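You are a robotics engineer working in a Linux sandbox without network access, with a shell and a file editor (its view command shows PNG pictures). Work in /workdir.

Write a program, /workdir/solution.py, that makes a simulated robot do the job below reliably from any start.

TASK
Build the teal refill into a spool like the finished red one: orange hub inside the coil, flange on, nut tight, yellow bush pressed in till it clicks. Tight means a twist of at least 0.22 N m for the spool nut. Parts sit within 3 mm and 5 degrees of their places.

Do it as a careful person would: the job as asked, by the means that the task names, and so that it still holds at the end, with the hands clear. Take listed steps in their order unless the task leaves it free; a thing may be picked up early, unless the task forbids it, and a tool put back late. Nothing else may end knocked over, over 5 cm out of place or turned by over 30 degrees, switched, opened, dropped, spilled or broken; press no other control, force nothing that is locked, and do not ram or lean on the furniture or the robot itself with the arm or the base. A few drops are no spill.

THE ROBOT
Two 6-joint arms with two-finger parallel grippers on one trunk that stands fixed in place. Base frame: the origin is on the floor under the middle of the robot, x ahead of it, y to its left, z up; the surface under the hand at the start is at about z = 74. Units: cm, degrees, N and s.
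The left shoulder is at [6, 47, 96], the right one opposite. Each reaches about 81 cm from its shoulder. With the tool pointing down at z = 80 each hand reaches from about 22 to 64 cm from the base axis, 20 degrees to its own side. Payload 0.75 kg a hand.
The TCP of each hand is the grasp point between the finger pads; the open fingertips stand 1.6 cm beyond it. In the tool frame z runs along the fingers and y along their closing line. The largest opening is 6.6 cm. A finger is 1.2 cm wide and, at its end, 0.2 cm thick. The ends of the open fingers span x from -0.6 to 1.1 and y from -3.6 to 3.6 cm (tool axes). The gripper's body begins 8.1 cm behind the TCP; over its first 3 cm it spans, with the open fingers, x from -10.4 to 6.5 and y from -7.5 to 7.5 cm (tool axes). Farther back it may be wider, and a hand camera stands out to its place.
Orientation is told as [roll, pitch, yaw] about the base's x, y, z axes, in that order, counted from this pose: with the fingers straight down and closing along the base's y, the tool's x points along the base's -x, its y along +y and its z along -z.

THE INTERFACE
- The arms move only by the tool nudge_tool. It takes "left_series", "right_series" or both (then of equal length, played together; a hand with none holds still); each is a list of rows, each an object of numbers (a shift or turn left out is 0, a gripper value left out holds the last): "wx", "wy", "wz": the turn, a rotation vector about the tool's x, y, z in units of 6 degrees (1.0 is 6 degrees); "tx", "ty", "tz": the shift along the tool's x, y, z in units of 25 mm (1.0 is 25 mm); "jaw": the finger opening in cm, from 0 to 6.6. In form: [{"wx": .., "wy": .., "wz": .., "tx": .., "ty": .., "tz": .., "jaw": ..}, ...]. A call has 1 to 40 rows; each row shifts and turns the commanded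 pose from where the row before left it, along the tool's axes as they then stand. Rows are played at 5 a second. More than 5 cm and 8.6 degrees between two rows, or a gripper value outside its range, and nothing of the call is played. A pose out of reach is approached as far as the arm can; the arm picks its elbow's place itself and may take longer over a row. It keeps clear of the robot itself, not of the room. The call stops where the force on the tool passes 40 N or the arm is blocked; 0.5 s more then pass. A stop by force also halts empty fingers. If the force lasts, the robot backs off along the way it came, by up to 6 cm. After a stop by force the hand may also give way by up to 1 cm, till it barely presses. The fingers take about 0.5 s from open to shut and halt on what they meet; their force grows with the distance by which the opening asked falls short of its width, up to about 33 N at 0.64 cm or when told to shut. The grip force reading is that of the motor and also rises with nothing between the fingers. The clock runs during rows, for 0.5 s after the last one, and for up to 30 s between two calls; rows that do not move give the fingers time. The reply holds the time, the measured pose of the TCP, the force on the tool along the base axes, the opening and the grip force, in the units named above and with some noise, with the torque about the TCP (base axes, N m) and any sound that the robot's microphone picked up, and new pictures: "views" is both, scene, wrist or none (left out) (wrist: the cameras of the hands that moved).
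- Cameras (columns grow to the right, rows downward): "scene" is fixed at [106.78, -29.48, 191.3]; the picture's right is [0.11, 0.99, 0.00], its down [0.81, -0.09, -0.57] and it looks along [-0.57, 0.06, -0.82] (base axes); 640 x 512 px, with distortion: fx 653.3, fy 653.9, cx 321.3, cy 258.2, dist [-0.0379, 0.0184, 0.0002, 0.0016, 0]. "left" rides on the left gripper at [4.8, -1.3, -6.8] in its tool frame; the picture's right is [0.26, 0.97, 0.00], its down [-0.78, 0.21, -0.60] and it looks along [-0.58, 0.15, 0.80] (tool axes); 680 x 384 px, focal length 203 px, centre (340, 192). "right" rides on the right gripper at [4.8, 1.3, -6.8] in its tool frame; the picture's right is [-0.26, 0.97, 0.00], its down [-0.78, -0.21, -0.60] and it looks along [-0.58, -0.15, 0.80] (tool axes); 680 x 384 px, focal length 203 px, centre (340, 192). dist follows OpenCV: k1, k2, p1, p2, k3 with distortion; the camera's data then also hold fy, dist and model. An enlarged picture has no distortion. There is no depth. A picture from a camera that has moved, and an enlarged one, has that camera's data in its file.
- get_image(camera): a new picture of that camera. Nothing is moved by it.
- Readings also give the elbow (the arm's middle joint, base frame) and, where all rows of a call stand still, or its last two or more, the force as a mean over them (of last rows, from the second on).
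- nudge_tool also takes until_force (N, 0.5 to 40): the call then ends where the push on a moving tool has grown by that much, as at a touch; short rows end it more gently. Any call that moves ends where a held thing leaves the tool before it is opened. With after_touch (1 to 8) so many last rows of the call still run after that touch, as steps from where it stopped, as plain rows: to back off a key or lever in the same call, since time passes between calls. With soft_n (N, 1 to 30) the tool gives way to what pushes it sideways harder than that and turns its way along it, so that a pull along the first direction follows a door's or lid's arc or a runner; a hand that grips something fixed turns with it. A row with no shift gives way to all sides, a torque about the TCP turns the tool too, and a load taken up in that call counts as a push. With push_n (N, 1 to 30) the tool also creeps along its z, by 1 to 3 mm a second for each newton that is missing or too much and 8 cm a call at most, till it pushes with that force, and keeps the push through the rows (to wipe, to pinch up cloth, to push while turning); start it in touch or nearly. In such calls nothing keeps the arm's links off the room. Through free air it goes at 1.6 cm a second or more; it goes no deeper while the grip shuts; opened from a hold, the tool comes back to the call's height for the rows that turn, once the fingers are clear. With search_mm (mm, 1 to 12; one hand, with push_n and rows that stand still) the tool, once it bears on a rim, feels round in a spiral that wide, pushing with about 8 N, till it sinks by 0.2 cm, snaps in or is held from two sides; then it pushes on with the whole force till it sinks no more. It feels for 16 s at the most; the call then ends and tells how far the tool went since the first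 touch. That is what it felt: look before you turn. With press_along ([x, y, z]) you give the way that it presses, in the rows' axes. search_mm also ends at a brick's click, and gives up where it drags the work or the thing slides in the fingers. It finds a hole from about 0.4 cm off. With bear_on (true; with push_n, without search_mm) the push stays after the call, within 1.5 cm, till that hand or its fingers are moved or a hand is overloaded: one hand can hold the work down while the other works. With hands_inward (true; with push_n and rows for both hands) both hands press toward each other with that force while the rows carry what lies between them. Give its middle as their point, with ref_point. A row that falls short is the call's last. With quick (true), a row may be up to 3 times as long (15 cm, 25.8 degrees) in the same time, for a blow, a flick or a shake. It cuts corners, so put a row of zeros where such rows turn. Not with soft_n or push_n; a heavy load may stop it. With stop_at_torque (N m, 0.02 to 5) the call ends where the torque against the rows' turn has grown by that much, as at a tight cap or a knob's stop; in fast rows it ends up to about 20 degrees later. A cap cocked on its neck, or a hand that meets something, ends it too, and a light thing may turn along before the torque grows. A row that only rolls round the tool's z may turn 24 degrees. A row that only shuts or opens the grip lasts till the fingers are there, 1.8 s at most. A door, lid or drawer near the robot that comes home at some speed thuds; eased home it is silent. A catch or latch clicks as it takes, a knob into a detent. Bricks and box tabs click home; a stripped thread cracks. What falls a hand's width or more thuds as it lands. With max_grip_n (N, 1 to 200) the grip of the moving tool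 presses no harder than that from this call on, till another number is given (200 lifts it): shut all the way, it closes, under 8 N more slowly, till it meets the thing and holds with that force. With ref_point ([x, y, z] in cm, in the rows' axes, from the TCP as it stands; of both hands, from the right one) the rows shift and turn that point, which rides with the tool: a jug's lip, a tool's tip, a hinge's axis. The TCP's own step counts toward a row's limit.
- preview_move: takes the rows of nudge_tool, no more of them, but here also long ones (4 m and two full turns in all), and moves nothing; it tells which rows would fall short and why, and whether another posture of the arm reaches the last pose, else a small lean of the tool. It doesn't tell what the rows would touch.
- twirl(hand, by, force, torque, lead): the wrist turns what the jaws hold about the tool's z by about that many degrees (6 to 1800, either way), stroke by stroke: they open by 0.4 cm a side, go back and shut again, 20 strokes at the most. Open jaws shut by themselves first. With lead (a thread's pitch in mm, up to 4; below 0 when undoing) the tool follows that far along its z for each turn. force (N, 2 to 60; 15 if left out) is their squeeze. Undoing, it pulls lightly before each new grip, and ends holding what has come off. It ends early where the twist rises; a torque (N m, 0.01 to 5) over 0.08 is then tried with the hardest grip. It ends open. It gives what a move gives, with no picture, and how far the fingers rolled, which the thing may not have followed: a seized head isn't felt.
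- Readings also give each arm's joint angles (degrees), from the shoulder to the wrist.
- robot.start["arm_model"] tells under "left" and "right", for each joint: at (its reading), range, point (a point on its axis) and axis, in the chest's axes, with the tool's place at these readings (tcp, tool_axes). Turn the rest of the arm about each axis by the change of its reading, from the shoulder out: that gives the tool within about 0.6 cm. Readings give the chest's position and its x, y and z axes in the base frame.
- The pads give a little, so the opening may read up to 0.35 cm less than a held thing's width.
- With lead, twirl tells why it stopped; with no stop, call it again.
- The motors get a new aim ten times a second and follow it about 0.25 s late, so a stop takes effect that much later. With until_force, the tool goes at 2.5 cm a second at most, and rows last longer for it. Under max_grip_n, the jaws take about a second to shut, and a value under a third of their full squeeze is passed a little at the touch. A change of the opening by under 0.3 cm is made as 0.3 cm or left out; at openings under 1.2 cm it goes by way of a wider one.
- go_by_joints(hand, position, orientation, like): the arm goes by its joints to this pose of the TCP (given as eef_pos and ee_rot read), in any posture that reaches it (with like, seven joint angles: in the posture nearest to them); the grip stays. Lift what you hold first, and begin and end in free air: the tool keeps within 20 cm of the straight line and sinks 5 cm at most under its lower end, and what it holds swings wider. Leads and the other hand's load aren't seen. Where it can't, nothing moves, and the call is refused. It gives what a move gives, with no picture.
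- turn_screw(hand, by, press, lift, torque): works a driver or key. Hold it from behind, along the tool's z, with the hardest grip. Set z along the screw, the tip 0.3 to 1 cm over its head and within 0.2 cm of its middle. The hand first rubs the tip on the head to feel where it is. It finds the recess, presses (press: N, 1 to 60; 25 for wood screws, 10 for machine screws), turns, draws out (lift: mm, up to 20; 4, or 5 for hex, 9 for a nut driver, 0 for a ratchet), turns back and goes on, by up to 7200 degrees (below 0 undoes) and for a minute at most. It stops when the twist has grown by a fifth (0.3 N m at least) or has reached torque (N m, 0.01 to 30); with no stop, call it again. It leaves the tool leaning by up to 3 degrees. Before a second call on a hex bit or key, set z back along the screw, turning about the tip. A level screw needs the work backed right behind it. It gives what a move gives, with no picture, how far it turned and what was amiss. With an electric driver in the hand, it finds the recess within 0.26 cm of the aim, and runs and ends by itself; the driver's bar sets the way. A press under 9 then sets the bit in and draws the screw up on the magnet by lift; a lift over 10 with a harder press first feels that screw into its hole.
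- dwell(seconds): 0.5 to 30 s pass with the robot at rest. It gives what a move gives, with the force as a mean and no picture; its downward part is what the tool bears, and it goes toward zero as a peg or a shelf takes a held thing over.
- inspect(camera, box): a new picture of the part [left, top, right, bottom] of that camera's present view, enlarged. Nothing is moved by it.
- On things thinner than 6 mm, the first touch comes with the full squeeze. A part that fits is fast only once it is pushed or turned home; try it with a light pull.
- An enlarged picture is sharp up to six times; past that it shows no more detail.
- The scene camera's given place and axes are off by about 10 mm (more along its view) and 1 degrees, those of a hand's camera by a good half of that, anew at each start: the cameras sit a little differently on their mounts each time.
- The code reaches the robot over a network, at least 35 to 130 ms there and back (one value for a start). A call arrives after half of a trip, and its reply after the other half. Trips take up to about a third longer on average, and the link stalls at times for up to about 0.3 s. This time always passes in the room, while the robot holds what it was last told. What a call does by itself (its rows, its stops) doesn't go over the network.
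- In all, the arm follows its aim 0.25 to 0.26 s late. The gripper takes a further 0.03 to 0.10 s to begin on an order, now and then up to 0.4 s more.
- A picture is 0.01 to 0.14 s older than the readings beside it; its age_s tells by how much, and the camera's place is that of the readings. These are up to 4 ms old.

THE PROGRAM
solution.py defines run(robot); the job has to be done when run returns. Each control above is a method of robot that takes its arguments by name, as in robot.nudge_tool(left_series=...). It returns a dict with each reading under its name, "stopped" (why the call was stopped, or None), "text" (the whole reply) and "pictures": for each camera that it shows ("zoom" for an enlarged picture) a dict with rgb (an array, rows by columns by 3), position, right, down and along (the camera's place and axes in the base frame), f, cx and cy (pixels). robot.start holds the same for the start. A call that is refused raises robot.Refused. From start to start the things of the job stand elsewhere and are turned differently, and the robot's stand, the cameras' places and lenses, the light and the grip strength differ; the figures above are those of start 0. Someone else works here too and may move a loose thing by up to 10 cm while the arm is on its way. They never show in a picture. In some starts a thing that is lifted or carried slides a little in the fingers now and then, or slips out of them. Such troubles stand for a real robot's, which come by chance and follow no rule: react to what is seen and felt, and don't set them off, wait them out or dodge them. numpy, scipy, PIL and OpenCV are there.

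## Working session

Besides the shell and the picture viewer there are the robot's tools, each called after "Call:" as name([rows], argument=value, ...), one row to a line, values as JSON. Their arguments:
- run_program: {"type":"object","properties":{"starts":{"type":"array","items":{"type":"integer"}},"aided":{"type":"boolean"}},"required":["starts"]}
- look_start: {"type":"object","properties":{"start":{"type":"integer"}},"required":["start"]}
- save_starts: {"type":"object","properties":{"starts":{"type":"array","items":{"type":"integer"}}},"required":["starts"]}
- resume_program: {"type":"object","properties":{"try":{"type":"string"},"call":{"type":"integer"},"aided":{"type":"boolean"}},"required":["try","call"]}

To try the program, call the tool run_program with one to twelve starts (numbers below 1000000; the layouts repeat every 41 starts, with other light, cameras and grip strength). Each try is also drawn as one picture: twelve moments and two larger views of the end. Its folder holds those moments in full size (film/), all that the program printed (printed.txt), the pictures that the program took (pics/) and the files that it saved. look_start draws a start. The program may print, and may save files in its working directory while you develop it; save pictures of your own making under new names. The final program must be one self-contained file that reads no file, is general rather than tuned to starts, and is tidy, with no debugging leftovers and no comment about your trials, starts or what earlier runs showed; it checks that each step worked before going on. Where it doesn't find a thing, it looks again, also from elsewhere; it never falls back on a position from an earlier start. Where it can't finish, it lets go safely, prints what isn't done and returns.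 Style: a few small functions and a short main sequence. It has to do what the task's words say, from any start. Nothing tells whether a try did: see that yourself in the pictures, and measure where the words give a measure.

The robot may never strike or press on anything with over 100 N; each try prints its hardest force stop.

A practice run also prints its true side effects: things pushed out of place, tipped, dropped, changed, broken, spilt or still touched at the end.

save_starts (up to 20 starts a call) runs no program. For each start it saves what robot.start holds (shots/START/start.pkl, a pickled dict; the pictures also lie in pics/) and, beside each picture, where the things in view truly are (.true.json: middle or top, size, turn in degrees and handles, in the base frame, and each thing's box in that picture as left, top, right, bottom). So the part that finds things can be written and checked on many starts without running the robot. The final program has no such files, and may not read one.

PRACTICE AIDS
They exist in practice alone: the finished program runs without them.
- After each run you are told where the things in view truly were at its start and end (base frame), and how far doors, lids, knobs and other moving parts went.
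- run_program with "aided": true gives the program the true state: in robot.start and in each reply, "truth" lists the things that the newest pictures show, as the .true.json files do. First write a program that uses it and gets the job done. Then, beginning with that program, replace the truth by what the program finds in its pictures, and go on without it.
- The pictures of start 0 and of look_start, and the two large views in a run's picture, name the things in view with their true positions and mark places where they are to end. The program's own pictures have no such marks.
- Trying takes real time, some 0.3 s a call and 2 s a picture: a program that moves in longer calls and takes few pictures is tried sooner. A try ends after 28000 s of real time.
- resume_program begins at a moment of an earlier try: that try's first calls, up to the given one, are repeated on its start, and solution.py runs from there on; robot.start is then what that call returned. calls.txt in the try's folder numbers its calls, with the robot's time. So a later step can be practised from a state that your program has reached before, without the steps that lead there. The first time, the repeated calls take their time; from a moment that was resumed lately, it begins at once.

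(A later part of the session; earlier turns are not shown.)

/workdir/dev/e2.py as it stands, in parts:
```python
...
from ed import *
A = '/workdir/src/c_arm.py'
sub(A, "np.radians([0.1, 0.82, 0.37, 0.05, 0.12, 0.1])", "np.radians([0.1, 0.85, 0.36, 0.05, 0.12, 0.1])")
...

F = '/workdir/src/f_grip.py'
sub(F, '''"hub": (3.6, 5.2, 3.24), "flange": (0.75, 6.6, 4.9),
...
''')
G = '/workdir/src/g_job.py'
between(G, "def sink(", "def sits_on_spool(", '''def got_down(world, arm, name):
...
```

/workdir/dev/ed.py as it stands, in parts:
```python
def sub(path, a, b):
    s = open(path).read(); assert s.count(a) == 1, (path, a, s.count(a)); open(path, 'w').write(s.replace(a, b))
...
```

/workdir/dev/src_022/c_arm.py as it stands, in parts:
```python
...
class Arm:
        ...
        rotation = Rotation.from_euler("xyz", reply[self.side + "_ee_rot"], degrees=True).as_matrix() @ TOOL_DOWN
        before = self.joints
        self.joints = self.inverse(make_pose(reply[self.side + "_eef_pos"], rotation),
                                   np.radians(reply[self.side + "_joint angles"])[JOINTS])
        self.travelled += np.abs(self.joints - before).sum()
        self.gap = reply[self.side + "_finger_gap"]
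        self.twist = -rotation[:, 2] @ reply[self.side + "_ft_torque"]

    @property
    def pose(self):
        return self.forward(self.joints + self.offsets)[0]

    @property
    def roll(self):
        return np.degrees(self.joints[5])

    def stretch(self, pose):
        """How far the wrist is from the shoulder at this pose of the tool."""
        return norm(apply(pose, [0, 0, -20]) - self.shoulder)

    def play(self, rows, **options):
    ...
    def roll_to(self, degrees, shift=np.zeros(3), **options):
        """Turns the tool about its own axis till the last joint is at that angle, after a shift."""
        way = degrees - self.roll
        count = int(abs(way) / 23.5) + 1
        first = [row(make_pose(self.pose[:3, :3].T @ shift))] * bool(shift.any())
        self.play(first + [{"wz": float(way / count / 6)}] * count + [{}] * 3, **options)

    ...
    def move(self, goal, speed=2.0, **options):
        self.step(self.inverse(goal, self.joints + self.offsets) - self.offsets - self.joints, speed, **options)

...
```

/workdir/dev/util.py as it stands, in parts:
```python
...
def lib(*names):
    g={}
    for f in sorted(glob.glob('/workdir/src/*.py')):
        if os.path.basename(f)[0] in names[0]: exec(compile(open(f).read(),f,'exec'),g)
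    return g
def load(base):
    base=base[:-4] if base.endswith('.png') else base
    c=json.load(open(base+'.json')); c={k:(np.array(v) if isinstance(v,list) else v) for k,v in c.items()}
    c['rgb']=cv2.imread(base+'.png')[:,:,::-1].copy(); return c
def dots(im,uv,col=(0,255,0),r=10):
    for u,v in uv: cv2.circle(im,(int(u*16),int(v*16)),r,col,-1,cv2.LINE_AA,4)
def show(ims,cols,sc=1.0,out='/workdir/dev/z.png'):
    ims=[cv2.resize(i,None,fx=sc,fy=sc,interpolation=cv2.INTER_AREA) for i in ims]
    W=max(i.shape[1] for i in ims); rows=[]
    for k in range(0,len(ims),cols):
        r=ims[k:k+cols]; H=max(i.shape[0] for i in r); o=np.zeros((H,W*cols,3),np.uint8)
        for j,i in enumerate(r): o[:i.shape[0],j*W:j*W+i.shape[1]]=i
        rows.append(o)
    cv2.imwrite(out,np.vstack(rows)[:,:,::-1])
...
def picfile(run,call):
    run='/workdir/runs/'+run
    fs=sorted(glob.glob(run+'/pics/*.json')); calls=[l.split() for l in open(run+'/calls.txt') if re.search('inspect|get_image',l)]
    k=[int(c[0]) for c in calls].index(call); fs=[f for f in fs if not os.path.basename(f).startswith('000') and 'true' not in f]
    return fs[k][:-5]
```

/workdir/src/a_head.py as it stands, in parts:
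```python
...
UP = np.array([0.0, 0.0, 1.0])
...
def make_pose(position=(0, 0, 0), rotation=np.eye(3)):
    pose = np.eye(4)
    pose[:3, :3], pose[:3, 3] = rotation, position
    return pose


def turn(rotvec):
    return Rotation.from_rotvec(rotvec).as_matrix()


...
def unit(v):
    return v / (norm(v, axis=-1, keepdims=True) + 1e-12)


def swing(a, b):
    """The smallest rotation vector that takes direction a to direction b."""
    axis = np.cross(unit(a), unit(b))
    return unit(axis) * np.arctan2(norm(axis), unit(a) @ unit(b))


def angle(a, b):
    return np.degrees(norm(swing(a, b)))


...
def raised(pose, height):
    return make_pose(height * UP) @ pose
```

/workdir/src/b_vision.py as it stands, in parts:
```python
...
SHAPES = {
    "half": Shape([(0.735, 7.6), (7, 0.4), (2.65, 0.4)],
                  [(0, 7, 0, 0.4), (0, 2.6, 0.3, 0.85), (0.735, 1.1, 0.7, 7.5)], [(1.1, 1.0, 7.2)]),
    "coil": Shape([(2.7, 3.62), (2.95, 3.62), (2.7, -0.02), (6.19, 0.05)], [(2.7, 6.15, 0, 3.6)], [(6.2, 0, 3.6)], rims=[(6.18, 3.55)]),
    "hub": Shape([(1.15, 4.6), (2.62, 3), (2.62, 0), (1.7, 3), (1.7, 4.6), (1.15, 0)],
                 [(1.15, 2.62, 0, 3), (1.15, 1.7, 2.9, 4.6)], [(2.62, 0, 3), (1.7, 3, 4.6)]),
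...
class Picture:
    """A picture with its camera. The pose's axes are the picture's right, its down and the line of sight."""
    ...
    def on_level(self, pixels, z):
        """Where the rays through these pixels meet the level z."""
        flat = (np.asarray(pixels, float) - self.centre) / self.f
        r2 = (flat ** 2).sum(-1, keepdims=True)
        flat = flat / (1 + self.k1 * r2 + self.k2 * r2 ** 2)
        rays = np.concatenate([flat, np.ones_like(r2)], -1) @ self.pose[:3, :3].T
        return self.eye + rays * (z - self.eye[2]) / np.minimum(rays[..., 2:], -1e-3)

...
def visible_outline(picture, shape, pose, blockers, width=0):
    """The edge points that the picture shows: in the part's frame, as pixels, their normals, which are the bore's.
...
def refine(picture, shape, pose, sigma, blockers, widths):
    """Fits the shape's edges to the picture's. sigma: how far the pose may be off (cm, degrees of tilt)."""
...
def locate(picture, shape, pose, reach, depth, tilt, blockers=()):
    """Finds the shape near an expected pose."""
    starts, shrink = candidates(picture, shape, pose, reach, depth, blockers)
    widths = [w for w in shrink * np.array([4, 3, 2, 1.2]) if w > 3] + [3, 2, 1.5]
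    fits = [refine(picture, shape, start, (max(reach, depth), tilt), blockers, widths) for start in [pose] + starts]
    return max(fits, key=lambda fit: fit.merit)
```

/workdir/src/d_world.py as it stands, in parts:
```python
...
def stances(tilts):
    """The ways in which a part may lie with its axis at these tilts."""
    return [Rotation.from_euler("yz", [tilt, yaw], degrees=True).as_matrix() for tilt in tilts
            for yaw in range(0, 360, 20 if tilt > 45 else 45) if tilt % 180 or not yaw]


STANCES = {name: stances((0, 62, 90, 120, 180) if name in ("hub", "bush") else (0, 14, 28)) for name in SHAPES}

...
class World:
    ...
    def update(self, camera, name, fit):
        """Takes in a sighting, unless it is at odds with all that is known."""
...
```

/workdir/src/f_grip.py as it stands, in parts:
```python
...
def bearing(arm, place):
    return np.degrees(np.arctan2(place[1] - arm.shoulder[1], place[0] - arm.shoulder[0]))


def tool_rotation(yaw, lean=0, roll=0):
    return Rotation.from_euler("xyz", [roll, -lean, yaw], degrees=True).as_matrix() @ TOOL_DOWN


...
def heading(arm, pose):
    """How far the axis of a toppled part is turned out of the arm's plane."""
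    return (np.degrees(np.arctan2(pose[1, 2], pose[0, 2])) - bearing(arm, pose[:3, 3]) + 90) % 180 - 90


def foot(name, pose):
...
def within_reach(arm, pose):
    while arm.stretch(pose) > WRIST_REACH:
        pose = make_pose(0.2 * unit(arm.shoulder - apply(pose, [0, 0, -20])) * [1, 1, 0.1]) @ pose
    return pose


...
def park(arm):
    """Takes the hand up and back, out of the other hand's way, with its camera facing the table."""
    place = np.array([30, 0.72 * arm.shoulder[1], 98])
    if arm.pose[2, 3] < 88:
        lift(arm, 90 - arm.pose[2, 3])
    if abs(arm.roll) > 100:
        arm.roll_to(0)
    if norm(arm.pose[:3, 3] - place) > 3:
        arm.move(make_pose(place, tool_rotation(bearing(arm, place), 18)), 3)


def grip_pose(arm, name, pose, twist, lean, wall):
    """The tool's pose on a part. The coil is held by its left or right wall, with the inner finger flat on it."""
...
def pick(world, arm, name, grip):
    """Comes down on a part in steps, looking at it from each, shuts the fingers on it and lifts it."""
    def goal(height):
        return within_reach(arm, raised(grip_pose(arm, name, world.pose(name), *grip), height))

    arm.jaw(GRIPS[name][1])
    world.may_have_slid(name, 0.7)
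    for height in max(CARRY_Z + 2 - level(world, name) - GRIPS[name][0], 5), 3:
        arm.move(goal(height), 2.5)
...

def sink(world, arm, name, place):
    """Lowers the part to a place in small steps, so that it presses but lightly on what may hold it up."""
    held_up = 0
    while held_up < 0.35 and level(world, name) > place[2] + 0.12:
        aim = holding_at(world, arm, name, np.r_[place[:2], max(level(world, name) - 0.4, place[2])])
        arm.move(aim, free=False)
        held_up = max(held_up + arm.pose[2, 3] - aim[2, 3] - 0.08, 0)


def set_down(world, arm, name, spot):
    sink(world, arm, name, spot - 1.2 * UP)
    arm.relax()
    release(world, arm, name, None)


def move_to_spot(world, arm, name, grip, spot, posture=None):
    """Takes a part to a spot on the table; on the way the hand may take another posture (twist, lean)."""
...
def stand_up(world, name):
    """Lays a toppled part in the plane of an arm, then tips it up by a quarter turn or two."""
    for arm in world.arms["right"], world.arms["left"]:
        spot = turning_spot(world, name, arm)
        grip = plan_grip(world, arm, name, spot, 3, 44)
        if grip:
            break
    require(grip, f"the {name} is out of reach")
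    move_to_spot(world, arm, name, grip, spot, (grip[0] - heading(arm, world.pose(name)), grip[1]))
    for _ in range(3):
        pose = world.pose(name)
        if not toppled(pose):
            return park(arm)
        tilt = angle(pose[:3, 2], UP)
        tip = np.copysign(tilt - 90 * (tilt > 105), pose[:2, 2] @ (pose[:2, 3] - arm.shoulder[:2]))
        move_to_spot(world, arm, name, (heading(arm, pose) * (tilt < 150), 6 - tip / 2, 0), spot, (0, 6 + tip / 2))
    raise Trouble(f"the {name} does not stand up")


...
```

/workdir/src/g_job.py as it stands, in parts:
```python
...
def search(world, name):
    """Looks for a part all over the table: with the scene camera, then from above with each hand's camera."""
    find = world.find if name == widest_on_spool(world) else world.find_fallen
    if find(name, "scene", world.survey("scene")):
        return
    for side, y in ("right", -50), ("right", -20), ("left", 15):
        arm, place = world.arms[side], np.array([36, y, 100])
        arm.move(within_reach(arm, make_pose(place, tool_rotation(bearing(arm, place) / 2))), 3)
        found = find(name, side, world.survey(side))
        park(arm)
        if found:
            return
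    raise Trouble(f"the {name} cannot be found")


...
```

```bash
cd /workdir && cat dev/debug.py dev/drop.py dev/t_fall.py dev/util.py dev/mont.py; ls runs | tail -8; nproc
```

```text
# ---- development hooks
np.set_printoptions(suppress=True, precision=2, linewidth=200)
import pickle
LOG = []; NPIC = [0]; NCALL = [0]; W = [None]
def note(*a):
    open("log.txt", "a").write("[%d] " % NCALL[0] + " ".join(str(x) for x in a) + "\n")
class Spy:
    def __init__(s, r): s.r = r; s.start = r.start; s.Refused = r.Refused; s.truth = {}; s.take(r.start)
    def take(s, o):
        for t in o.get("truth") or []: s.truth[t["name"].split()[-1]] = t
    def __getattr__(s, n):
        f = getattr(s.r, n)
        def g(**k):
            o = f(**k); NCALL[0] += n != "preview_move"; s.take(o)
            if n not in ("inspect", "get_image", "preview_move"):
                side = k.get("hand") or ("left" if "left_series" in k else "right")
                extra = [l for l in o["text"].split("\n") if not l.startswith(("clock", "left_", "right_", "chest", "left joints", "right joints", "stopped"))]
                extra = [e for e in extra if e.strip() and not e.startswith("stops so")]
                opts = {a: b for a, b in k.items() if "series" not in a and a != "press_along"}
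                open("calls.log", "a").write("[%d] t%.1f %s %s n%d %s p%s r%s F%s T%s gap %s gf %s\n" % (NCALL[0], o["clock"], n[:5], side[0], len(k.get(side + "_series", [])), opts or "", o[side+"_eef_pos"], o[side+"_ee_rot"], o[side+"_ft_force"], o[side+"_ft_torque"], o[side+"_finger_gap"], o[side+"_finger_force"]))
                pickle.dump((NCALL[0], n, side, k, {a: b for a, b in o.items() if a not in ("pictures", "truth")}), open("moves.pkl", "ab"))
                if extra or o["stopped"]: note("  !!", n, opts, (o["stopped"] or "")[:110], [e[:150] for e in extra])
            return o
        return g
def tl(P): return np.degrees(swing(UP, P[:3, 2]))[:2]
def tru(name):
    t = W[0].robot.truth.get(name)
    return "" if not t else "TRUE %s foot %s tilt %s yaw %s" % (t["centre"], t["foot_top_z"][0], t["tilt"], t["yaw"])
_locate = locate
def locate(picture, shape, pose, reach, depth, tilt, blockers=()):
    fit = _locate(picture, shape, pose, reach, depth, tilt, blockers)
    if tilt == 20 and fit.share < 0.5 and pose[2, 2] < 0.9999: return fit
    name = ([k for k, v in SHAPES.items() if v is shape] or ["other"])[0]
    im = picture.rgb[:, :, ::-1].copy(); im[picture.covered > 0] = im[picture.covered > 0] // 2 + np.uint8([40, 0, 0])
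    for P, col in ((pose, (0, 0, 255)), (fit.pose, (0, 255, 0))):
        for u, v in visible_outline(picture, shape, P, blockers)[1]: cv2.circle(im, (int(u*16), int(v*16)), 14, col, -1, cv2.LINE_AA, 4)
    cv2.putText(im, "%s %.2f %d b%.2f" % (name, fit.share, fit.count, fit.bore), (5, 45), 0, 0.9, (255, 0, 255), 2)
    NPIC[0] += 1; cv2.imwrite("fit%03d.jpg" % NPIC[0], im)
    note("   fit%03d %s %s sh%.2f n%d b%.2f reach%.1f d%s tilt%s" % (NPIC[0], "scene" if picture.size[1] > 400 else "wrist", name, fit.share, fit.count, fit.bore, reach, fit.pose[:3, 3] - pose[:3, 3], tl(fit.pose)))
    return fit
_update = World.update
def update(self, camera, name, fit):
    W[0] = self; ok = _update(self, camera, name, fit)
    if not ok: note("      REJECTED", camera, name)
    elif name in SHAPES and TRUTH_LOG: note("      ->", name, apply(self.pose(name), [0, 0, SHAPES[name].height / 2]), tl(self.pose(name)), tru(name))
    return ok
World.update = update
TRUTH_LOG = False
_settle = Arm.settle
def settle(self, goal, point, *a, **k):
    n = NCALL[0]; e0 = difference(goal @ make_pose(point), self.pose @ make_pose(point)); _settle(self, goal, point, *a, **k)
    e = difference(goal @ make_pose(point), self.pose @ make_pose(point))
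    note("   settle %d: %s -> %s %s" % (NCALL[0] - n, e0[:3], e[:3], np.degrees(e[3:]).round(1)))
Arm.settle = settle

def trel(name):
    T = W[0].robot.truth
    if name not in T or "half" not in T: return ""
    d = np.array(T[name]["centre"]) - T["half"]["centre"] + [0, 0, 3.8 - SHAPES[name].height / 2]
    return "%s tilt %s yaw %s; half %s yaw %s" % (d, T[name]["tilt"], T[name]["yaw"], T["half"]["centre"][:2], T["half"]["yaw"])
def rel(w, name, tag=""):
    P = inv(w.pose("half")) @ w.pose(name); note("  REL", tag, name, P[:3, 3], tl(P), "| T", trel(name))
def traced(fn, show):
    def g(*a, **k):
        note(fn.__name__.upper(), *[x if not isinstance(x, Arm) else x.side for x in a if not isinstance(x, World)])
        try: return fn(*a, **k)
        except Trouble as t: note("TROUBLE in", fn.__name__, t); raise
        finally:
            if show and "half" in W[0].local: rel(W[0], show if show != 1 else [x for x in a if isinstance(x, str)][0], fn.__name__)
    return g
for _n, _s in dict(pick=0, move_to_spot=0, search=0, carry_to_spool=1, lower=1, regrip_nut="nut", recover=0, stand_up=0, put_on=0, tighten=0, press_in=0, draw_half_near=0, set_down=0, got_down=1).items(): globals()[_n] = traced(globals()[_n], _s)
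STEPS = [(globals()[f.__name__], a, b) for f, a, b in STEPS]
_roll_to = Arm.roll_to
def roll_to(self, *a, **k):
    r = _roll_to(self, *a, **k)
    if k: note("   roll", k, "q6 %.1f twist %.2f z %.2f" % (self.roll, self.twist, self.pose[2, 3]), self.reply["right_ft_force"])
    return r
Arm.roll_to = roll_to
_confirm = confirm
def confirm(world, arm, name, height):
    _put = world.put
    def put(*a): rel(world, name, "confirm"); _put(*a)
    world.put = put
    try: _confirm(world, arm, name, height)
    except Trouble as t: rel(world, name, "confirm FAILED " + str(t)); raise
    finally: del world.put
_init = World.__init__
def init(self, robot): W[0] = self; _init(self, Spy(robot))
World.__init__ = init

# ---- practice only: lets each part fall once on its way to the spool
DROP = {"coil", "hub", "flange", "nut", "bush"}
_carry = carry_to_spool
def carry_to_spool(world, arm, name):
    if name in DROP:
        DROP.discard(name)
        rng = np.random.default_rng(int(abs(world.robot.start["left_eef_pos"][0]) * 100) + len(DROP))
        off = rng.choice([1.0, 0.6, 0.25]) * max(SHAPES[name].radius + 2.7, arm.gap + 2.5)
        above = over_spool(world, 9.6)
        aside = holding_at(world, arm, name, above)[:3, :2] @ [2 * min(off / 5, 1), (1 if world.local[name][1, 3] > 1 else -1) * off]
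        bring(world, arm, name, above + aside * [1, 1, 0])
        note("DROP", name, "off %.1f" % off)
        arm.play([{"jaw": 6.6}, {}, {}, {}, {}], max_grip_n=200)
        if name == "coil": arm.move(raised(arm.pose, 3))
        arm.jaw(0)
        check_hold(world, arm, name)
    return _carry(world, arm, name)
_search = search
def search(world, name):
    _search(world, name); P = world.pose(name)
    note("   FOUND", name, apply(P, [0, 0, SHAPES[name].height / 2]), "tilt %.0f" % angle(P[:3, 2], UP), tru(name))
_mts = move_to_spot
def move_to_spot(world, arm, name, *a):
    _mts(world, arm, name, *a); P = world.pose(name)
    note("   LAID", name, apply(P, [0, 0, SHAPES[name].height / 2]), "tilt %.0f" % angle(P[:3, 2], UP), tru(name))
import sys; sys.path.insert(0,'/workdir/dev')
from util import *
g=lib('abcd'); globals().update(g)
ims=[]
for run,call,name,uv in [('024_start2',199,'hub',(300,200)),('024_start2',239,'hub',None),('024_start1',592,'bush',(342,197)),('024_start1',554,'bush',None)]:
    shape=SHAPES[name]
    try: d=load(picfile(run,call))
    except ValueError: continue
    p=Picture(d); mid=p.on_level(uv or p.size/2,77.0 if name=='hub' else 75.5 if uv else 79.5)
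    t=time.time(); res=[]
    for R in STANCES[name]:
        fit=locate(p,shape,make_pose(mid,R)@make_pose(-0.7*shape.height*UP),2.2,6,20)
        res.append((fit.share*fit.count,round(angle(R[:,2],UP)),round(np.degrees(np.arctan2(R[1,2],R[0,2]))),fit))
    res.sort(key=lambda x:-x[0])
    print(run,call,'%.1fs'%(time.time()-t),[(ti,ya,float(round(ft.share,2)),ft.count,round(angle(ft.pose[:3,2],UP))) for m,ti,ya,ft in res[:4]], apply(res[0][3].pose,[0,0,shape.height/2]))
    im=d['rgb'].copy(); dots(im,visible_outline(p,shape,res[0][3].pose,[],2.5)[1],(0,255,0),14); ims.append(im[:450,:640])
show(ims,2,1.0)
import json,pickle,glob,os,sys,time,cv2,numpy as np
np.set_printoptions(suppress=True,linewidth=200,precision=2)
def lib(*names):
    g={}
    for f in sorted(glob.glob('/workdir/src/*.py')):
        if os.path.basename(f)[0] in names[0]: exec(compile(open(f).read(),f,'exec'),g)
    return g
def load(base):
    base=base[:-4] if base.endswith('.png') else base
    c=json.load(open(base+'.json')); c={k:(np.array(v) if isinstance(v,list) else v) for k,v in c.items()}
    c['rgb']=cv2.imread(base+'.png')[:,:,::-1].copy(); return c
def dots(im,uv,col=(0,255,0),r=10):
    for u,v in uv: cv2.circle(im,(int(u*16),int(v*16)),r,col,-1,cv2.LINE_AA,4)
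def show(ims,cols,sc=1.0,out='/workdir/dev/z.png'):
    ims=[cv2.resize(i,None,fx=sc,fy=sc,interpolation=cv2.INTER_AREA) for i in ims]
    W=max(i.shape[1] for i in ims); rows=[]
    for k in range(0,len(ims),cols):
        r=ims[k:k+cols]; H=max(i.shape[0] for i in r); o=np.zeros((H,W*cols,3),np.uint8)
        for j,i in enumerate(r): o[:i.shape[0],j*W:j*W+i.shape[1]]=i
        rows.append(o)
    cv2.imwrite(out,np.vstack(rows)[:,:,::-1])
def true_things(log0):
    return {t['name'].split()[-1]:t for t in log0}
import re
def picfile(run,call):
    run='/workdir/runs/'+run
    fs=sorted(glob.glob(run+'/pics/*.json')); calls=[l.split() for l in open(run+'/calls.txt') if re.search('inspect|get_image',l)]
    k=[int(c[0]) for c in calls].index(call); fs=[f for f in fs if not os.path.basename(f).startswith('000') and 'true' not in f]
    return fs[k][:-5]
import sys,cv2,numpy as np,os
# mont.py cols scale files...
cols=int(sys.argv[1]); sc=float(sys.argv[2]); ims=[]
for f in sys.argv[3:]:
    im=cv2.imread(f); im=cv2.resize(im,None,fx=sc,fy=sc,interpolation=cv2.INTER_AREA)
    cv2.putText(im,os.path.basename(f)[:-4],(3,14),0,0.45,(0,0,255),1,cv2.LINE_AA); ims.append(im)
W=max(i.shape[1] for i in ims); rows=[]
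for k in range(0,len(ims),cols):
    r=ims[k:k+cols]; H=max(i.shape[0] for i in r); o=np.zeros((H,W*cols,3),np.uint8)
    for j,i in enumerate(r): o[:i.shape[0],j*W:j*W+i.shape[1]]=i
    rows.append(o)
cv2.imwrite('/workdir/dev/z.png',np.vstack(rows))
023_start17
023_start18
023_start19
023_start55
024_start1
024_start18
024_start2
024_start3
2
```

```bash
cd /workdir && cp -r src dev/src_024 && python3 - <<'E'
import sys; sys.path.insert(0,'dev')
from ed import *
f='src/f_grip.py'
sub(f,'''    """How far the axis of a toppled part is turned out of the arm's plane."""
    return''','''    """How far the axis of a toppled part is turned out of the arm's plane."""
    if pose[2, 2] < -0.87:
        return 0.0
    return''')
sub(f,'''    if abs(arm.roll) > 100:
        arm.roll_to(0)
''','''    if abs(arm.roll) > 100:
        arm.roll_to(0)
    if arm.wrist_bend < 20:  # a straight wrist can only be bent within the arm's plane
        arm.move(make_pose(arm.pose[:3, 3], tool_rotation(bearing(arm, arm.pose[:3, 3]))))
''')
sub(f,'''    def goal(height):
        return within_reach(arm, raised(grip_pose(arm, name, world.pose(name), *grip), height))

''','''    def goal(height):
        twist, lean, wall = grip
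        lean = min(lean, 28) if height > 3 else lean
        return within_reach(arm, raised(grip_pose(arm, name, world.pose(name), twist, lean, wall), height))

''')
sub(f,'''def sink(world, arm, name, place):
    """Lowers the part to a place in small steps, so that it presses but lightly on what may hold it up."""
    held_up = 0
    while held_up < 0.35 and''','''def sink(world, arm, name, place, give=0.35):
    """Lowers the part to a place in small steps, so that it presses but lightly on what may hold it up:
    it ends where the hand has stayed behind its command by give."""
    held_up = 0
    while held_up < give and''')
sub(f,"sink(world, arm, name, spot - 1.2 * UP)","sink(world, arm, name, spot - 1.2 * UP, 0.35 if arm.wrist_bend > 20 else 0.9)")
sub(f,'''        tip = np.copysign(tilt - 90 * (tilt > 105), pose[:2, 2] @ (pose[:2, 3] - arm.shoulder[:2]))
        move_to_spot(world, arm, name, (heading(arm, pose) * (tilt < 150), 6 - tip / 2, 0), spot, (0, 6 + tip / 2))
''','''        tip = np.copysign(tilt - 90 * (tilt > 105), pose[:2, 2] @ (pose[:2, 3] - arm.shoulder[:2]) if tilt < 150 else 1)
        move_to_spot(world, arm, name, (heading(arm, pose), 6 - tip / 2, 0), spot, (0, 6 + tip / 2))
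''')
f='src/c_arm.py'
sub(f,'''    def stretch(self, pose):''','''    @property
    def wrist_bend(self):
        return np.degrees(self.joints[4])

    def stretch(self, pose):''')
f='src/g_job.py'
sub(f,"tool_rotation(bearing(arm, place) / 2))), 3)","tool_rotation(bearing(arm, place) / 2, 18))), 3)")
E
grep -n "SEARCH\|FOUND\|TROUBLE" runs/024_start2/log.txt | head -20; sed -n '/\[199\]/,/\[24[0-9]\]/p' runs/024_start2/log.txt | head -40
```

```text
34:[48] TROUBLE in put_on the coil slipped out of the fingers
36:[51] SEARCH coil
45:[53]    FOUND coil [ 56.16 -29.44  76.35] tilt 5 TRUE [55.4, -29.4, 76.4] foot 73.9 tilt 5 yaw 68.0
47:[54] SEARCH half
68:[84] TROUBLE in search the half cannot be found
69:[84] TROUBLE in recover the half cannot be found
85:[102] SEARCH coil
94:[104]    FOUND coil [ 56.22 -29.37  76.34] tilt 5 TRUE [55.4, -29.4, 76.4] foot 73.9 tilt 5 yaw 68.0
146:[193] TROUBLE in put_on the hub slipped out of the fingers
148:[197] SEARCH hub
167:[219] TROUBLE in search the hub cannot be found
168:[219] TROUBLE in recover the hub cannot be found
184:[237] SEARCH hub
200:[259] TROUBLE in search the hub cannot be found
201:[259] TROUBLE in recover the hub cannot be found
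217:[277] SEARCH hub
232:[299] TROUBLE in search the hub cannot be found
233:[299] TROUBLE in recover the hub cannot be found
249:[317] SEARCH hub
263:[339] TROUBLE in search the hub cannot be found
[199]    fit107 scene hub sh0.25 n67 b0.30 reach2.2 d[-2.06 -5.64 -1.72] tilt[ 0.13 -0.68]
[200]    fit108 scene hub sh0.37 n87 b0.27 reach2.2 d[0.67 1.43 1.25] tilt[ 0.02 -0.08]
[201]    fit109 scene hub sh0.25 n72 b0.25 reach2.2 d[0.89 4.61 1.46] tilt[ 5.89 -4.74]
[204]    fit110 wrist hub sh0.15 n42 b0.02 reach2.2 d[-0.3   2.49  2.2 ] tilt[ 0.68 -1.45]
[205]    fit111 wrist hub sh0.39 n47 b0.38 reach2.2 d[-0.84  0.55  1.11] tilt[5.6  0.43]
[205]    fit112 wrist hub sh0.83 n30 b0.00 reach2.2 d[ 2.79  1.63 -0.07] tilt[ 0.98 62.99]
[205]    fit113 wrist hub sh0.50 n28 b0.00 reach2.2 d[-2.33  0.92  3.89] tilt[21.92 65.89]
[205]    fit114 wrist hub sh0.65 n34 b1.00 reach2.2 d[-1.39  0.    0.84] tilt[83.19 -5.88]
[205]    fit115 wrist hub sh0.66 n37 b0.00 reach2.2 d[ 1.2  -0.14 -0.84] tilt[87.87  2.25]
[205]    fit116 wrist hub sh0.59 n29 b0.00 reach2.2 d[ 2.84  0.13 -2.6 ] tilt[117.15  17.38]
[206]    fit117 wrist hub sh0.42 n81 b0.37 reach2.2 d[ 0.35  0.02 -0.13] tilt[-0.06 -0.18]
[206]    fit118 wrist hub sh0.52 n12 b0.00 reach2.2 d[-1.55  0.17 -5.71] tilt[-70.94   6.29]
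[210]    fit119 wrist hub sh0.26 n71 b0.27 reach2.2 d[-0.4  -1.28  3.86] tilt[ 0.04 -0.1 ]
[211]    fit120 wrist hub sh0.25 n70 b0.18 reach2.2 d[-0.21  0.26  1.97] tilt[-1.   -2.47]
[212]    fit121 wrist hub sh0.22 n63 b0.20 reach2.2 d[-2.1  -4.16  4.29] tilt[-0.44 -0.09]
[216]    fit122 wrist hub sh0.00 n0 b0.00 reach2.2 d[0. 0. 0.] tilt[0. 0.]
[217]    fit123 wrist hub sh0.26 n73 b0.07 reach2.2 d[-5.08  2.53  4.49] tilt[-2.55 -2.94]
[218]    fit124 wrist hub sh0.25 n71 b0.50 reach2.2 d[ 1.67 -4.57 -1.23] tilt[1.66 1.75]
[219] TROUBLE in search the hub cannot be found
[219] TROUBLE in recover the hub cannot be found
[219] RECOVER hub True
[223]    fit125 wrist other sh1.00 n108 b1.00 reach1.6 d[-0.79 -0.05 -0.59] tilt[ 80.31 141.92]
[224]    fit126 scene coil sh0.91 n215 b1.00 reach0.7 d[-0.04  0.01  0.03] tilt[-0.23  0.07]
[225]    fit127 wrist coil sh0.45 n63 b1.00 reach14.2 d[-9.69 11.05  9.69] tilt[13.73  3.18]
[226]    fit128 scene half sh0.98 n168 b1.00 reach0.4 d[-0.01 -0.06 -0.01] tilt[ 0.02 -0.04]
[227]    fit129 wrist half sh0.17 n44 b0.44 reach14.2 d[-0.51  7.58  4.93] tilt[0.72 1.83]
[228]    fit130 scene flange sh0.93 n297 b1.00 reach0.3 d[-0.02 -0.09 -0.06] tilt[-0.03 -0.01]
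[229]    fit131 wrist flange sh0.20 n53 b0.25 reach16.7 d[-5.7   0.3   5.52] tilt[3.5  1.24]
[231]    fit132 wrist other sh0.91 n98 b0.75 reach1.6 d[-0.25 -0.21  0.33] tilt[-71.   146.47]
[232]    fit133 scene coil sh0.84 n240 b1.00 reach0.3 d[0.03 0.08 0.06] tilt[-0.22  0.08]
[233]    fit134 wrist coil sh0.91 n212 b0.98 reach8.3 d[-0.89  0.09 -0.59] tilt[-4.03  0.67]
[234]    fit135 scene half sh0.99 n169 b1.00 reach0.3 d[-0.01 -0.02 -0.01] tilt[ 0.01 -0.03]
[235]    fit136 wrist half sh0.99 n168 b1.00 reach0.5 d[-0.09  0.08 -0.02] tilt[-0.29  0.39]
[236]    fit137 scene flange sh0.93 n298 b1.00 reach0.3 d[-0.01 -0.06 -0.04] tilt[-0.01 -0.02]
[237]    fit138 wrist flange sh0.75 n207 b1.00 reach0.6 d[0.18 0.14 0.04] tilt[-0.2   0.01]
[237] SEARCH hub
[239]    fit139 scene hub sh0.27 n65 b0.25 reach2.2 d[1.07 3.28 0.26] tilt[ 5.75 -4.84]
[240]    fit140 scene hub sh0.36 n85 b0.25 reach2.2 d[0.64 1.1  1.18] tilt[ 0.   -0.07]
```

```bash
cd /workdir && python3 - <<'E'
import sys; sys.path.insert(0,'/workdir/dev')
from util import *
ims=[]
for c in (199,239):
    d=load(picfile('024_start2',c)); ims.append(d['rgb']); print(d['f'], d['rgb'].shape)
show(ims,2,1.0)
E
```

```text
4082.7 (512, 640, 3)
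4082.7 (512, 640, 3)
```

View /workdir/dev/z.png

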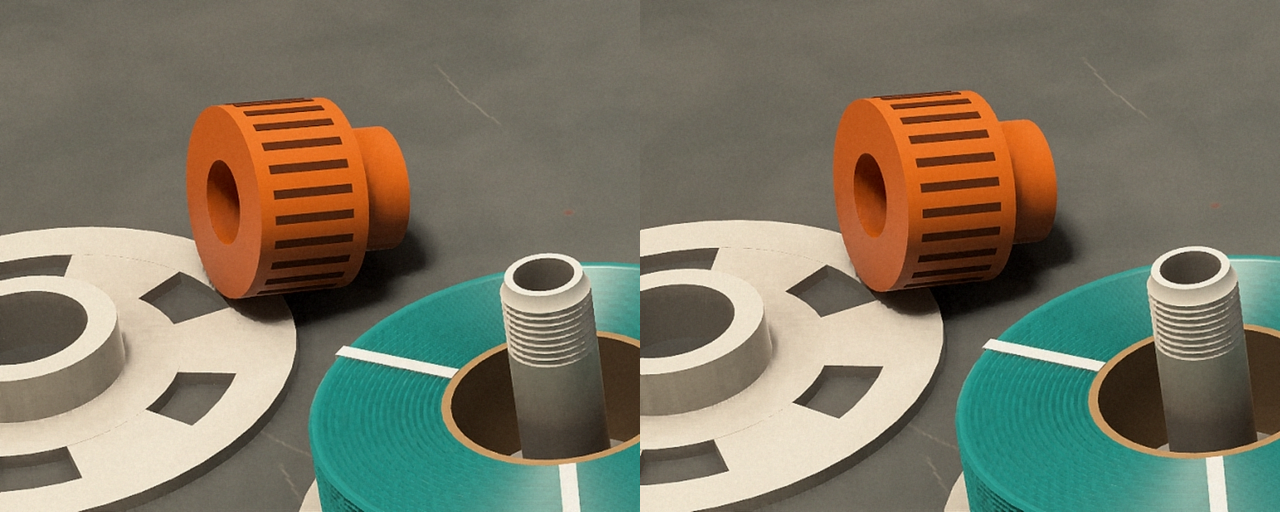

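```bash
cd /workdir && grep -i "hub" runs/024_start2/*.txt | grep -v log.txt | head -5 | cut -c1-250; cat > dev/t_lie.py <<'E'
import sys; sys.path.insert(0,'/workdir/dev')
from util import *
g=lib('abcd'); globals().update(g)
d=load(picfile('024_start2',199)); p=Picture(d); shape=SHAPES['hub']
base=p.on_level((224,202),77.0)
ims=[]
for tilt,yaw in [(90,100),(90,120),(90,140),(105,120)]:
    R=Rotation.from_euler("yz",[tilt,yaw],degrees=True).as_matrix(); P=make_pose(base,R)
    fit=locate(p,shape,P,2.2,6,20)
    f2=refine(p,shape,P,(6,20),[],[16,12,8,5,3,2,1.5])
    print(tilt,yaw,fit.share,fit.count,fit.pose[:3,2],fit.pose[:3,3],'|',f2.share,f2.count,f2.pose[:3,2],f2.pose[:3,3])
    im=d['rgb'].copy(); dots(im,visible_outline(p,shape,P,[],2.5)[1],(0,0,255),14); dots(im,visible_outline(p,shape,fit.pose,[],2.5)[1],(0,255,0),14);dots(im,visible_outline(p,shape,f2.pose,[],2.5)[1],(255,255,0),14); ims.append(im[50:350,130:480])
show(ims,4,1.0)
E
python3 dev/t_lie.py
```

```text
runs/024_start2/printed.txt:Stopped: the hub cannot be found. Not done: hub inside the coil, flange on, nut on the spindle, nut tight, bush in the spindle, bush clicked home.
90 100 0.23826714801444043 66 [-0.19  0.98 -0.1 ] [ 51.61 -55.94  75.14] | 0.18450184501845018 50 [-0.09  1.   -0.02] [ 51.21 -57.52  74.19]
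90 120 0.2508833922261484 71 [-0.5   0.86 -0.1 ] [ 52.19 -55.66  75.59] | 0.2332155477031802 66 [-0.48  0.87 -0.1 ] [ 52.22 -55.58  75.65]
90 140 0.3 81 [-0.75  0.65  0.07] [ 54.23 -49.96  78.99] | 0.2465277777777778 71 [-0.71  0.7   0.06] [ 53.08 -52.79  77.2 ]
105 120 0.27402135231316727 77 [-0.5   0.82 -0.28] [ 49.26 -63.23  69.83] | 0.23404255319148937 66 [-0.52  0.82 -0.25] [ 53.99 -50.89  78.35]
```

View /workdir/dev/z.png

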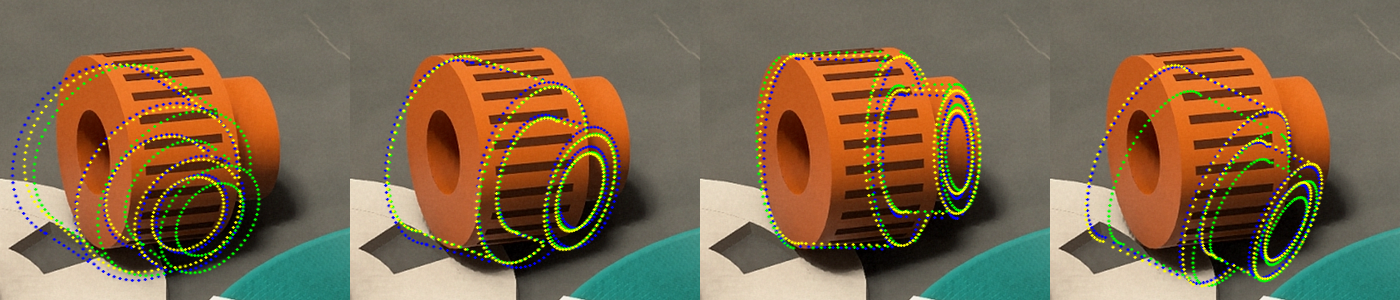

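```bash
cd /workdir && cat > dev/t_lie.py <<'E'
import sys; sys.path.insert(0,'/workdir/dev')
from util import *
g=lib('abcd'); globals().update(g)
d=load(picfile('024_start2',199)); p=Picture(d); shape=SHAPES['hub']
print(p.pose)
base=p.on_level((224,202),77.0)
ax=unit(np.cos(0.42)*unit(p.pose[:3,0]-0.09*p.pose[:3,1])+np.sin(0.42)*p.pose[:3,2]); print(ax, angle(ax,UP), np.degrees(np.arctan2(ax[1],ax[0])))
ims=[]
for R in [turn(swing(UP,ax))]+sorted(STANCES['hub'],key=lambda R:angle(R[:,2],ax))[:3]:
    P=make_pose(base,R)
    fit=locate(p,shape,P,2.2,6,20)
    f2=refine(p,shape,P,(6,20),[],[16,12,8,5,3,2,1.5])
    print(round(angle(R[:,2],ax)),fit.share,fit.count,fit.pose[:3,2],fit.pose[:3,3],'|',f2.share,f2.count,f2.pose[:3,2],f2.pose[:3,3])
    im=d['rgb'].copy(); dots(im,visible_outline(p,shape,P,[],2.5)[1],(0,0,255),14); dots(im,visible_outline(p,shape,fit.pose,[],2.5)[1],(0,255,0),14);dots(im,visible_outline(p,shape,f2.pose,[],2.5)[1],(255,255,0),14); ims.append(im[50:350,130:480])
show(ims,4,1.0)
E
python3 dev/t_lie.py
```

```text
[[ -0.8    0.35  -0.49  86.38]
 [  0.6    0.47  -0.65  42.82]
 [  0.    -0.81  -0.58 137.79]
 [  0.     0.     0.     1.  ]]
[-0.95  0.24 -0.17] 99.85060284158585 165.76204281093763
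0 0.38497652582159625 82 [-0.97  0.12 -0.19] [ 52.34 -54.63  75.92] | 0.21182266009852216 43 [-0.97  0.22 -0.12] [ 53.72 -51.49  77.89]
11 0.3515151515151515 58 [-0.92  0.39  0.04] [ 54.07 -52.69  77.35] | 0.3013698630136986 44 [-0.93  0.35 -0.07] [ 52.12 -54.61  75.89]
17 0.925764192139738 212 [-0.97  0.05 -0.24] [ 54.37 -49.59  79.2 ] | 0.21844660194174756 45 [-1.    0.08  0.04] [ 53.87 -50.85  78.22]
21 0.2403846153846154 50 [-0.81  0.33 -0.48] [ 53.93 -50.75  78.41] | 0.20095693779904306 42 [-0.8   0.34 -0.49] [ 54.65 -48.95  79.61]
```

View /workdir/dev/z.png

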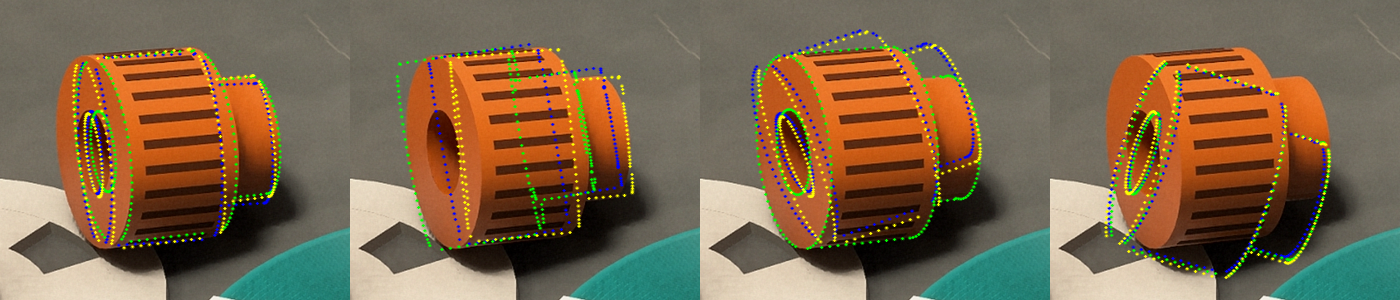

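```bash
cd /workdir && cat > dev/t_lie.py <<'E'
import sys; sys.path.insert(0,'/workdir/dev')
from util import *
g=lib('abcd'); globals().update(g)
shape=SHAPES['hub']
rng=np.random.default_rng(0)
d=load(picfile('024_start2',199))
for sc in (1.0,0.5,0.35):
  dd=dict(d); dd['rgb']=cv2.resize(d['rgb'],None,fx=sc,fy=sc,interpolation=cv2.INTER_AREA); dd['f']=d['f']*sc; dd['cx']=d['cx']*sc; dd['cy']=d['cy']*sc
  p=Picture(dd); ax=np.array([-0.97,0.05,-0.24]); mid=p.on_level(np.array((300,200))*sc,77.0)
  out=[]
  t=time.time()
  for err in (5,10,15,20):
    ok=0
    for k in range(12):
        a=turn(unit(np.cross(ax,rng.normal(size=3)))*np.radians(err))@ax
        P=make_pose(mid+rng.normal(size=3)*0.3,turn(swing(UP,a)))@make_pose(-0.5*shape.height*UP)
        fit=locate(p,shape,P,2.2,6,20); ok+=fit.share>0.62
    out.append(ok)
  print(sc,out,(time.time()-t)/48)
E
python3 dev/t_lie.py
```

```text
1.0 [np.int64(12), np.int64(8), np.int64(1), np.int64(0)] 0.18793547650178274
0.5 [np.int64(12), np.int64(10), np.int64(0), np.int64(0)] 0.15811639030774435
0.35 [np.int64(12), np.int64(11), np.int64(5), np.int64(0)] 0.14075836539268494
```

```bash
cd /workdir && python3 - <<'E'
import sys; sys.path.insert(0,'dev')
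from ed import *
f='src/d_world.py'
sub(f,"range(0, 360, 20 if tilt > 45 else 45)","range(0, 360, 12 if tilt > 45 else 45)")
sub(f,"stances((0, 62, 90, 120, 180) if","stances((0, 60, 75, 90, 105, 120, 180) if")
sub('dev/drop.py','DROP = {"coil", "hub", "flange", "nut", "bush"}','DROP = {"hub", "bush"}')
sub('dev/debug.py','if tilt == 20 and fit.share < 0.5 and','if tilt == 20 and fit.share < 0.62 and')
E
python3 dev/t_fall.py; dev/build.sh abcdefg dev/debug.py dev/drop.py
```

```text
024_start2 199 32.1s [(105, 168, 0.93, 211, 104), (105, 180, 0.93, 212, 104), (75, 132, 0.39, 110, 81), (105, -48, 0.36, 84, 99)] [ 52.14 -49.47  78.65]
024_start2 239 32.4s [(105, 180, 0.93, 212, 104), (105, 168, 0.93, 210, 104), (75, 132, 0.37, 106, 81), (105, -168, 0.4, 93, 107)] [ 52.15 -49.45  78.67]
024_start1 592 29.9s [(0, 0, 0.72, 133, 178), (60, -144, 0.57, 72, 14), (60, -120, 0.51, 66, 13), (0, 0, 0.51, 65, 12)] [ 47.17 -48.73  74.92]
024_start1 554 25.8s [(0, 0, 0.9, 189, 179), (0, 0, 0.56, 88, 2), (75, 96, 0.49, 97, 64), (90, 120, 0.48, 99, 90)] [ 45.02 -26.96  78.97]
```

Call:
run_program(starts=[1,2,3,18], aided=true)

```text
start 1: the program ran to its end; ended at 971 s after 647 calls; force stops 0; side effects: none; picture: runs/025_start1/film.png
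truly, at the start (base frame, cm): empty spool half middle [47.5, -23.9, 77.8], turned -85.0 degrees; teal refill coil middle [53.9, -6.6, 75.8], turned -75.0 degrees; orange hub middle [53.2, 12.5, 76.7], turned -81.0 degrees; top flange middle [48.5, -49.1, 74.9], turned 71.0 degrees; spool nut middle [46.0, 11.4, 75.1], turned -81.0 degrees; yellow bush middle [40.6, 10.6, 75.5], turned -81.0 degrees; purple parts tray middle [47.7, 11.7, 74.7], turned -81.0 degrees
truly, at the end (base frame, cm): empty spool half middle [50.7, -21.8, 77.8], turned 107.0 degrees; teal refill coil middle [50.7, -21.8, 76.2], turned 108.0 degrees; orange hub middle [50.7, -21.8, 77.3], turned 53.0 degrees; top flange middle [50.7, -21.7, 78.9], turned -67.0 degrees; spool nut middle [50.7, -21.8, 80.5], turned 57.0 degrees; yellow bush middle [42.2, -60.5, 75.0], turned 92.0 degrees; purple parts tray middle [47.9, 11.6, 74.7], turned -81.0 degrees
Stopped: the bush did not stay where it was set down. Not done: bush in the spindle, bush clicked home.

start 2: the program ran to its end; ended at 783 s after 547 calls; force stops 0; side effects: rf bush is still touched; picture: runs/025_start2/film.png
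truly, at the start (base frame, cm): empty spool half middle [53.5, -32.4, 77.8], turned 97.0 degrees; teal refill coil middle [54.0, -7.7, 75.8], turned 86.0 degrees; orange hub middle [58.4, 7.7, 76.7], turned -84.0 degrees; top flange middle [60.2, -50.0, 74.9], turned -81.0 degrees; spool nut middle [51.2, 7.0, 75.1], turned -84.0 degrees; yellow bush middle [45.8, 6.4, 75.5], turned -84.0 degrees; purple parts tray middle [52.9, 7.2, 74.7], turned -84.0 degrees
truly, at the end (base frame, cm): empty spool half middle [56.4, -33.0, 77.8], turned -86.0 degrees; teal refill coil middle [56.4, -33.0, 76.2], turned -154.0 degrees; orange hub middle [56.4, -32.9, 77.3], turned 28.0 degrees; top flange middle [56.3, -32.9, 78.9], turned 115.0 degrees; spool nut middle [56.4, -33.0, 80.5], turned 29.0 degrees; yellow bush middle [44.9, -60.8, 83.1], turned 74.0 degrees; purple parts tray middle [52.9, 7.2, 74.7], turned -84.0 degrees; finished red spool middle [79.8, -35.9, 78.3], turned -77.0 degrees
Stopped: row 1 steps farther than a row can; nothing moved. Not done: bush in the spindle, bush clicked home.
The hands are not clear: row 1 steps farther than a row can; nothing moved.

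start 3: the program ran to its end; ended at 816 s after 553 calls; force stops 1, the hardest at 40 N; side effects: none; picture: runs/025_start3/film.png
truly, at the start (base frame, cm): empty spool half middle [37.0, -37.8, 77.8], turned 178.0 degrees; teal refill coil middle [44.0, -19.5, 75.8], turned 41.0 degrees; orange hub middle [42.3, -2.5, 76.7], turned -89.0 degrees; top flange middle [38.6, -61.7, 74.9], turned -115.0 degrees; spool nut middle [35.0, -2.7, 75.1], turned -89.0 degrees; yellow bush middle [29.6, -2.9, 75.5], turned -89.0 degrees; purple parts tray middle [36.8, -2.7, 74.7], turned -89.0 degrees
truly, at the end (base frame, cm): empty spool half middle [38.7, -36.7, 77.8], turned 0.0 degrees; teal refill coil middle [38.7, -36.7, 76.2], turned -154.0 degrees; orange hub middle [38.7, -36.7, 77.3], turned 64.0 degrees; top flange middle [38.7, -36.7, 78.9], turned 113.0 degrees; spool nut middle [38.7, -36.7, 80.5], turned 26.0 degrees; yellow bush middle [32.0, -80.7, 75.0], turned 59.0 degrees; purple parts tray middle [36.7, -2.7, 74.7], turned -88.0 degrees; finished red spool middle [62.1, -46.6, 78.3], turned -97.0 degrees
Stopped: the bush is not where it was. Not done: bush in the spindle, bush clicked home.

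start 18: the program ran to its end; ended at 1099 s after 255 calls; force stops 0; side effects: none; picture: runs/025_start18/film.png
truly, at the start (base frame, cm): empty spool half middle [51.1, -33.0, 77.8], turned -90.0 degrees; teal refill coil middle [52.3, -15.0, 75.8], turned 172.0 degrees; orange hub middle [53.7, 2.1, 76.7], turned -84.0 degrees; top flange middle [43.3, -54.4, 74.9], turned -74.0 degrees; spool nut middle [46.4, 1.3, 75.1], turned -84.0 degrees; yellow bush middle [41.1, 0.7, 75.5], turned -84.0 degrees; purple parts tray middle [48.2, 1.5, 74.7], turned -84.0 degrees; finished red spool middle [70.9, -42.3, 78.3], turned -67.0 degrees
truly, at the end (base frame, cm): empty spool half middle [51.5, -32.8, 77.8], turned -90.0 degrees; teal refill coil middle [51.6, -32.8, 76.2], turned 155.0 degrees; orange hub middle [33.6, 2.0, 76.3], turned -104.0 degrees; top flange middle [43.3, -54.4, 74.9], turned -74.0 degrees; spool nut middle [46.4, 1.3, 75.1], turned -84.0 degrees; yellow bush middle [41.1, 0.7, 75.5], turned -84.0 degrees; purple parts tray middle [48.2, 1.5, 74.7], turned -84.0 degrees
Stopped: the hub is not between the fingers. Not done: hub inside the coil, flange on, nut on the spindle, nut tight, bush in the spindle, bush clicked home.
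```

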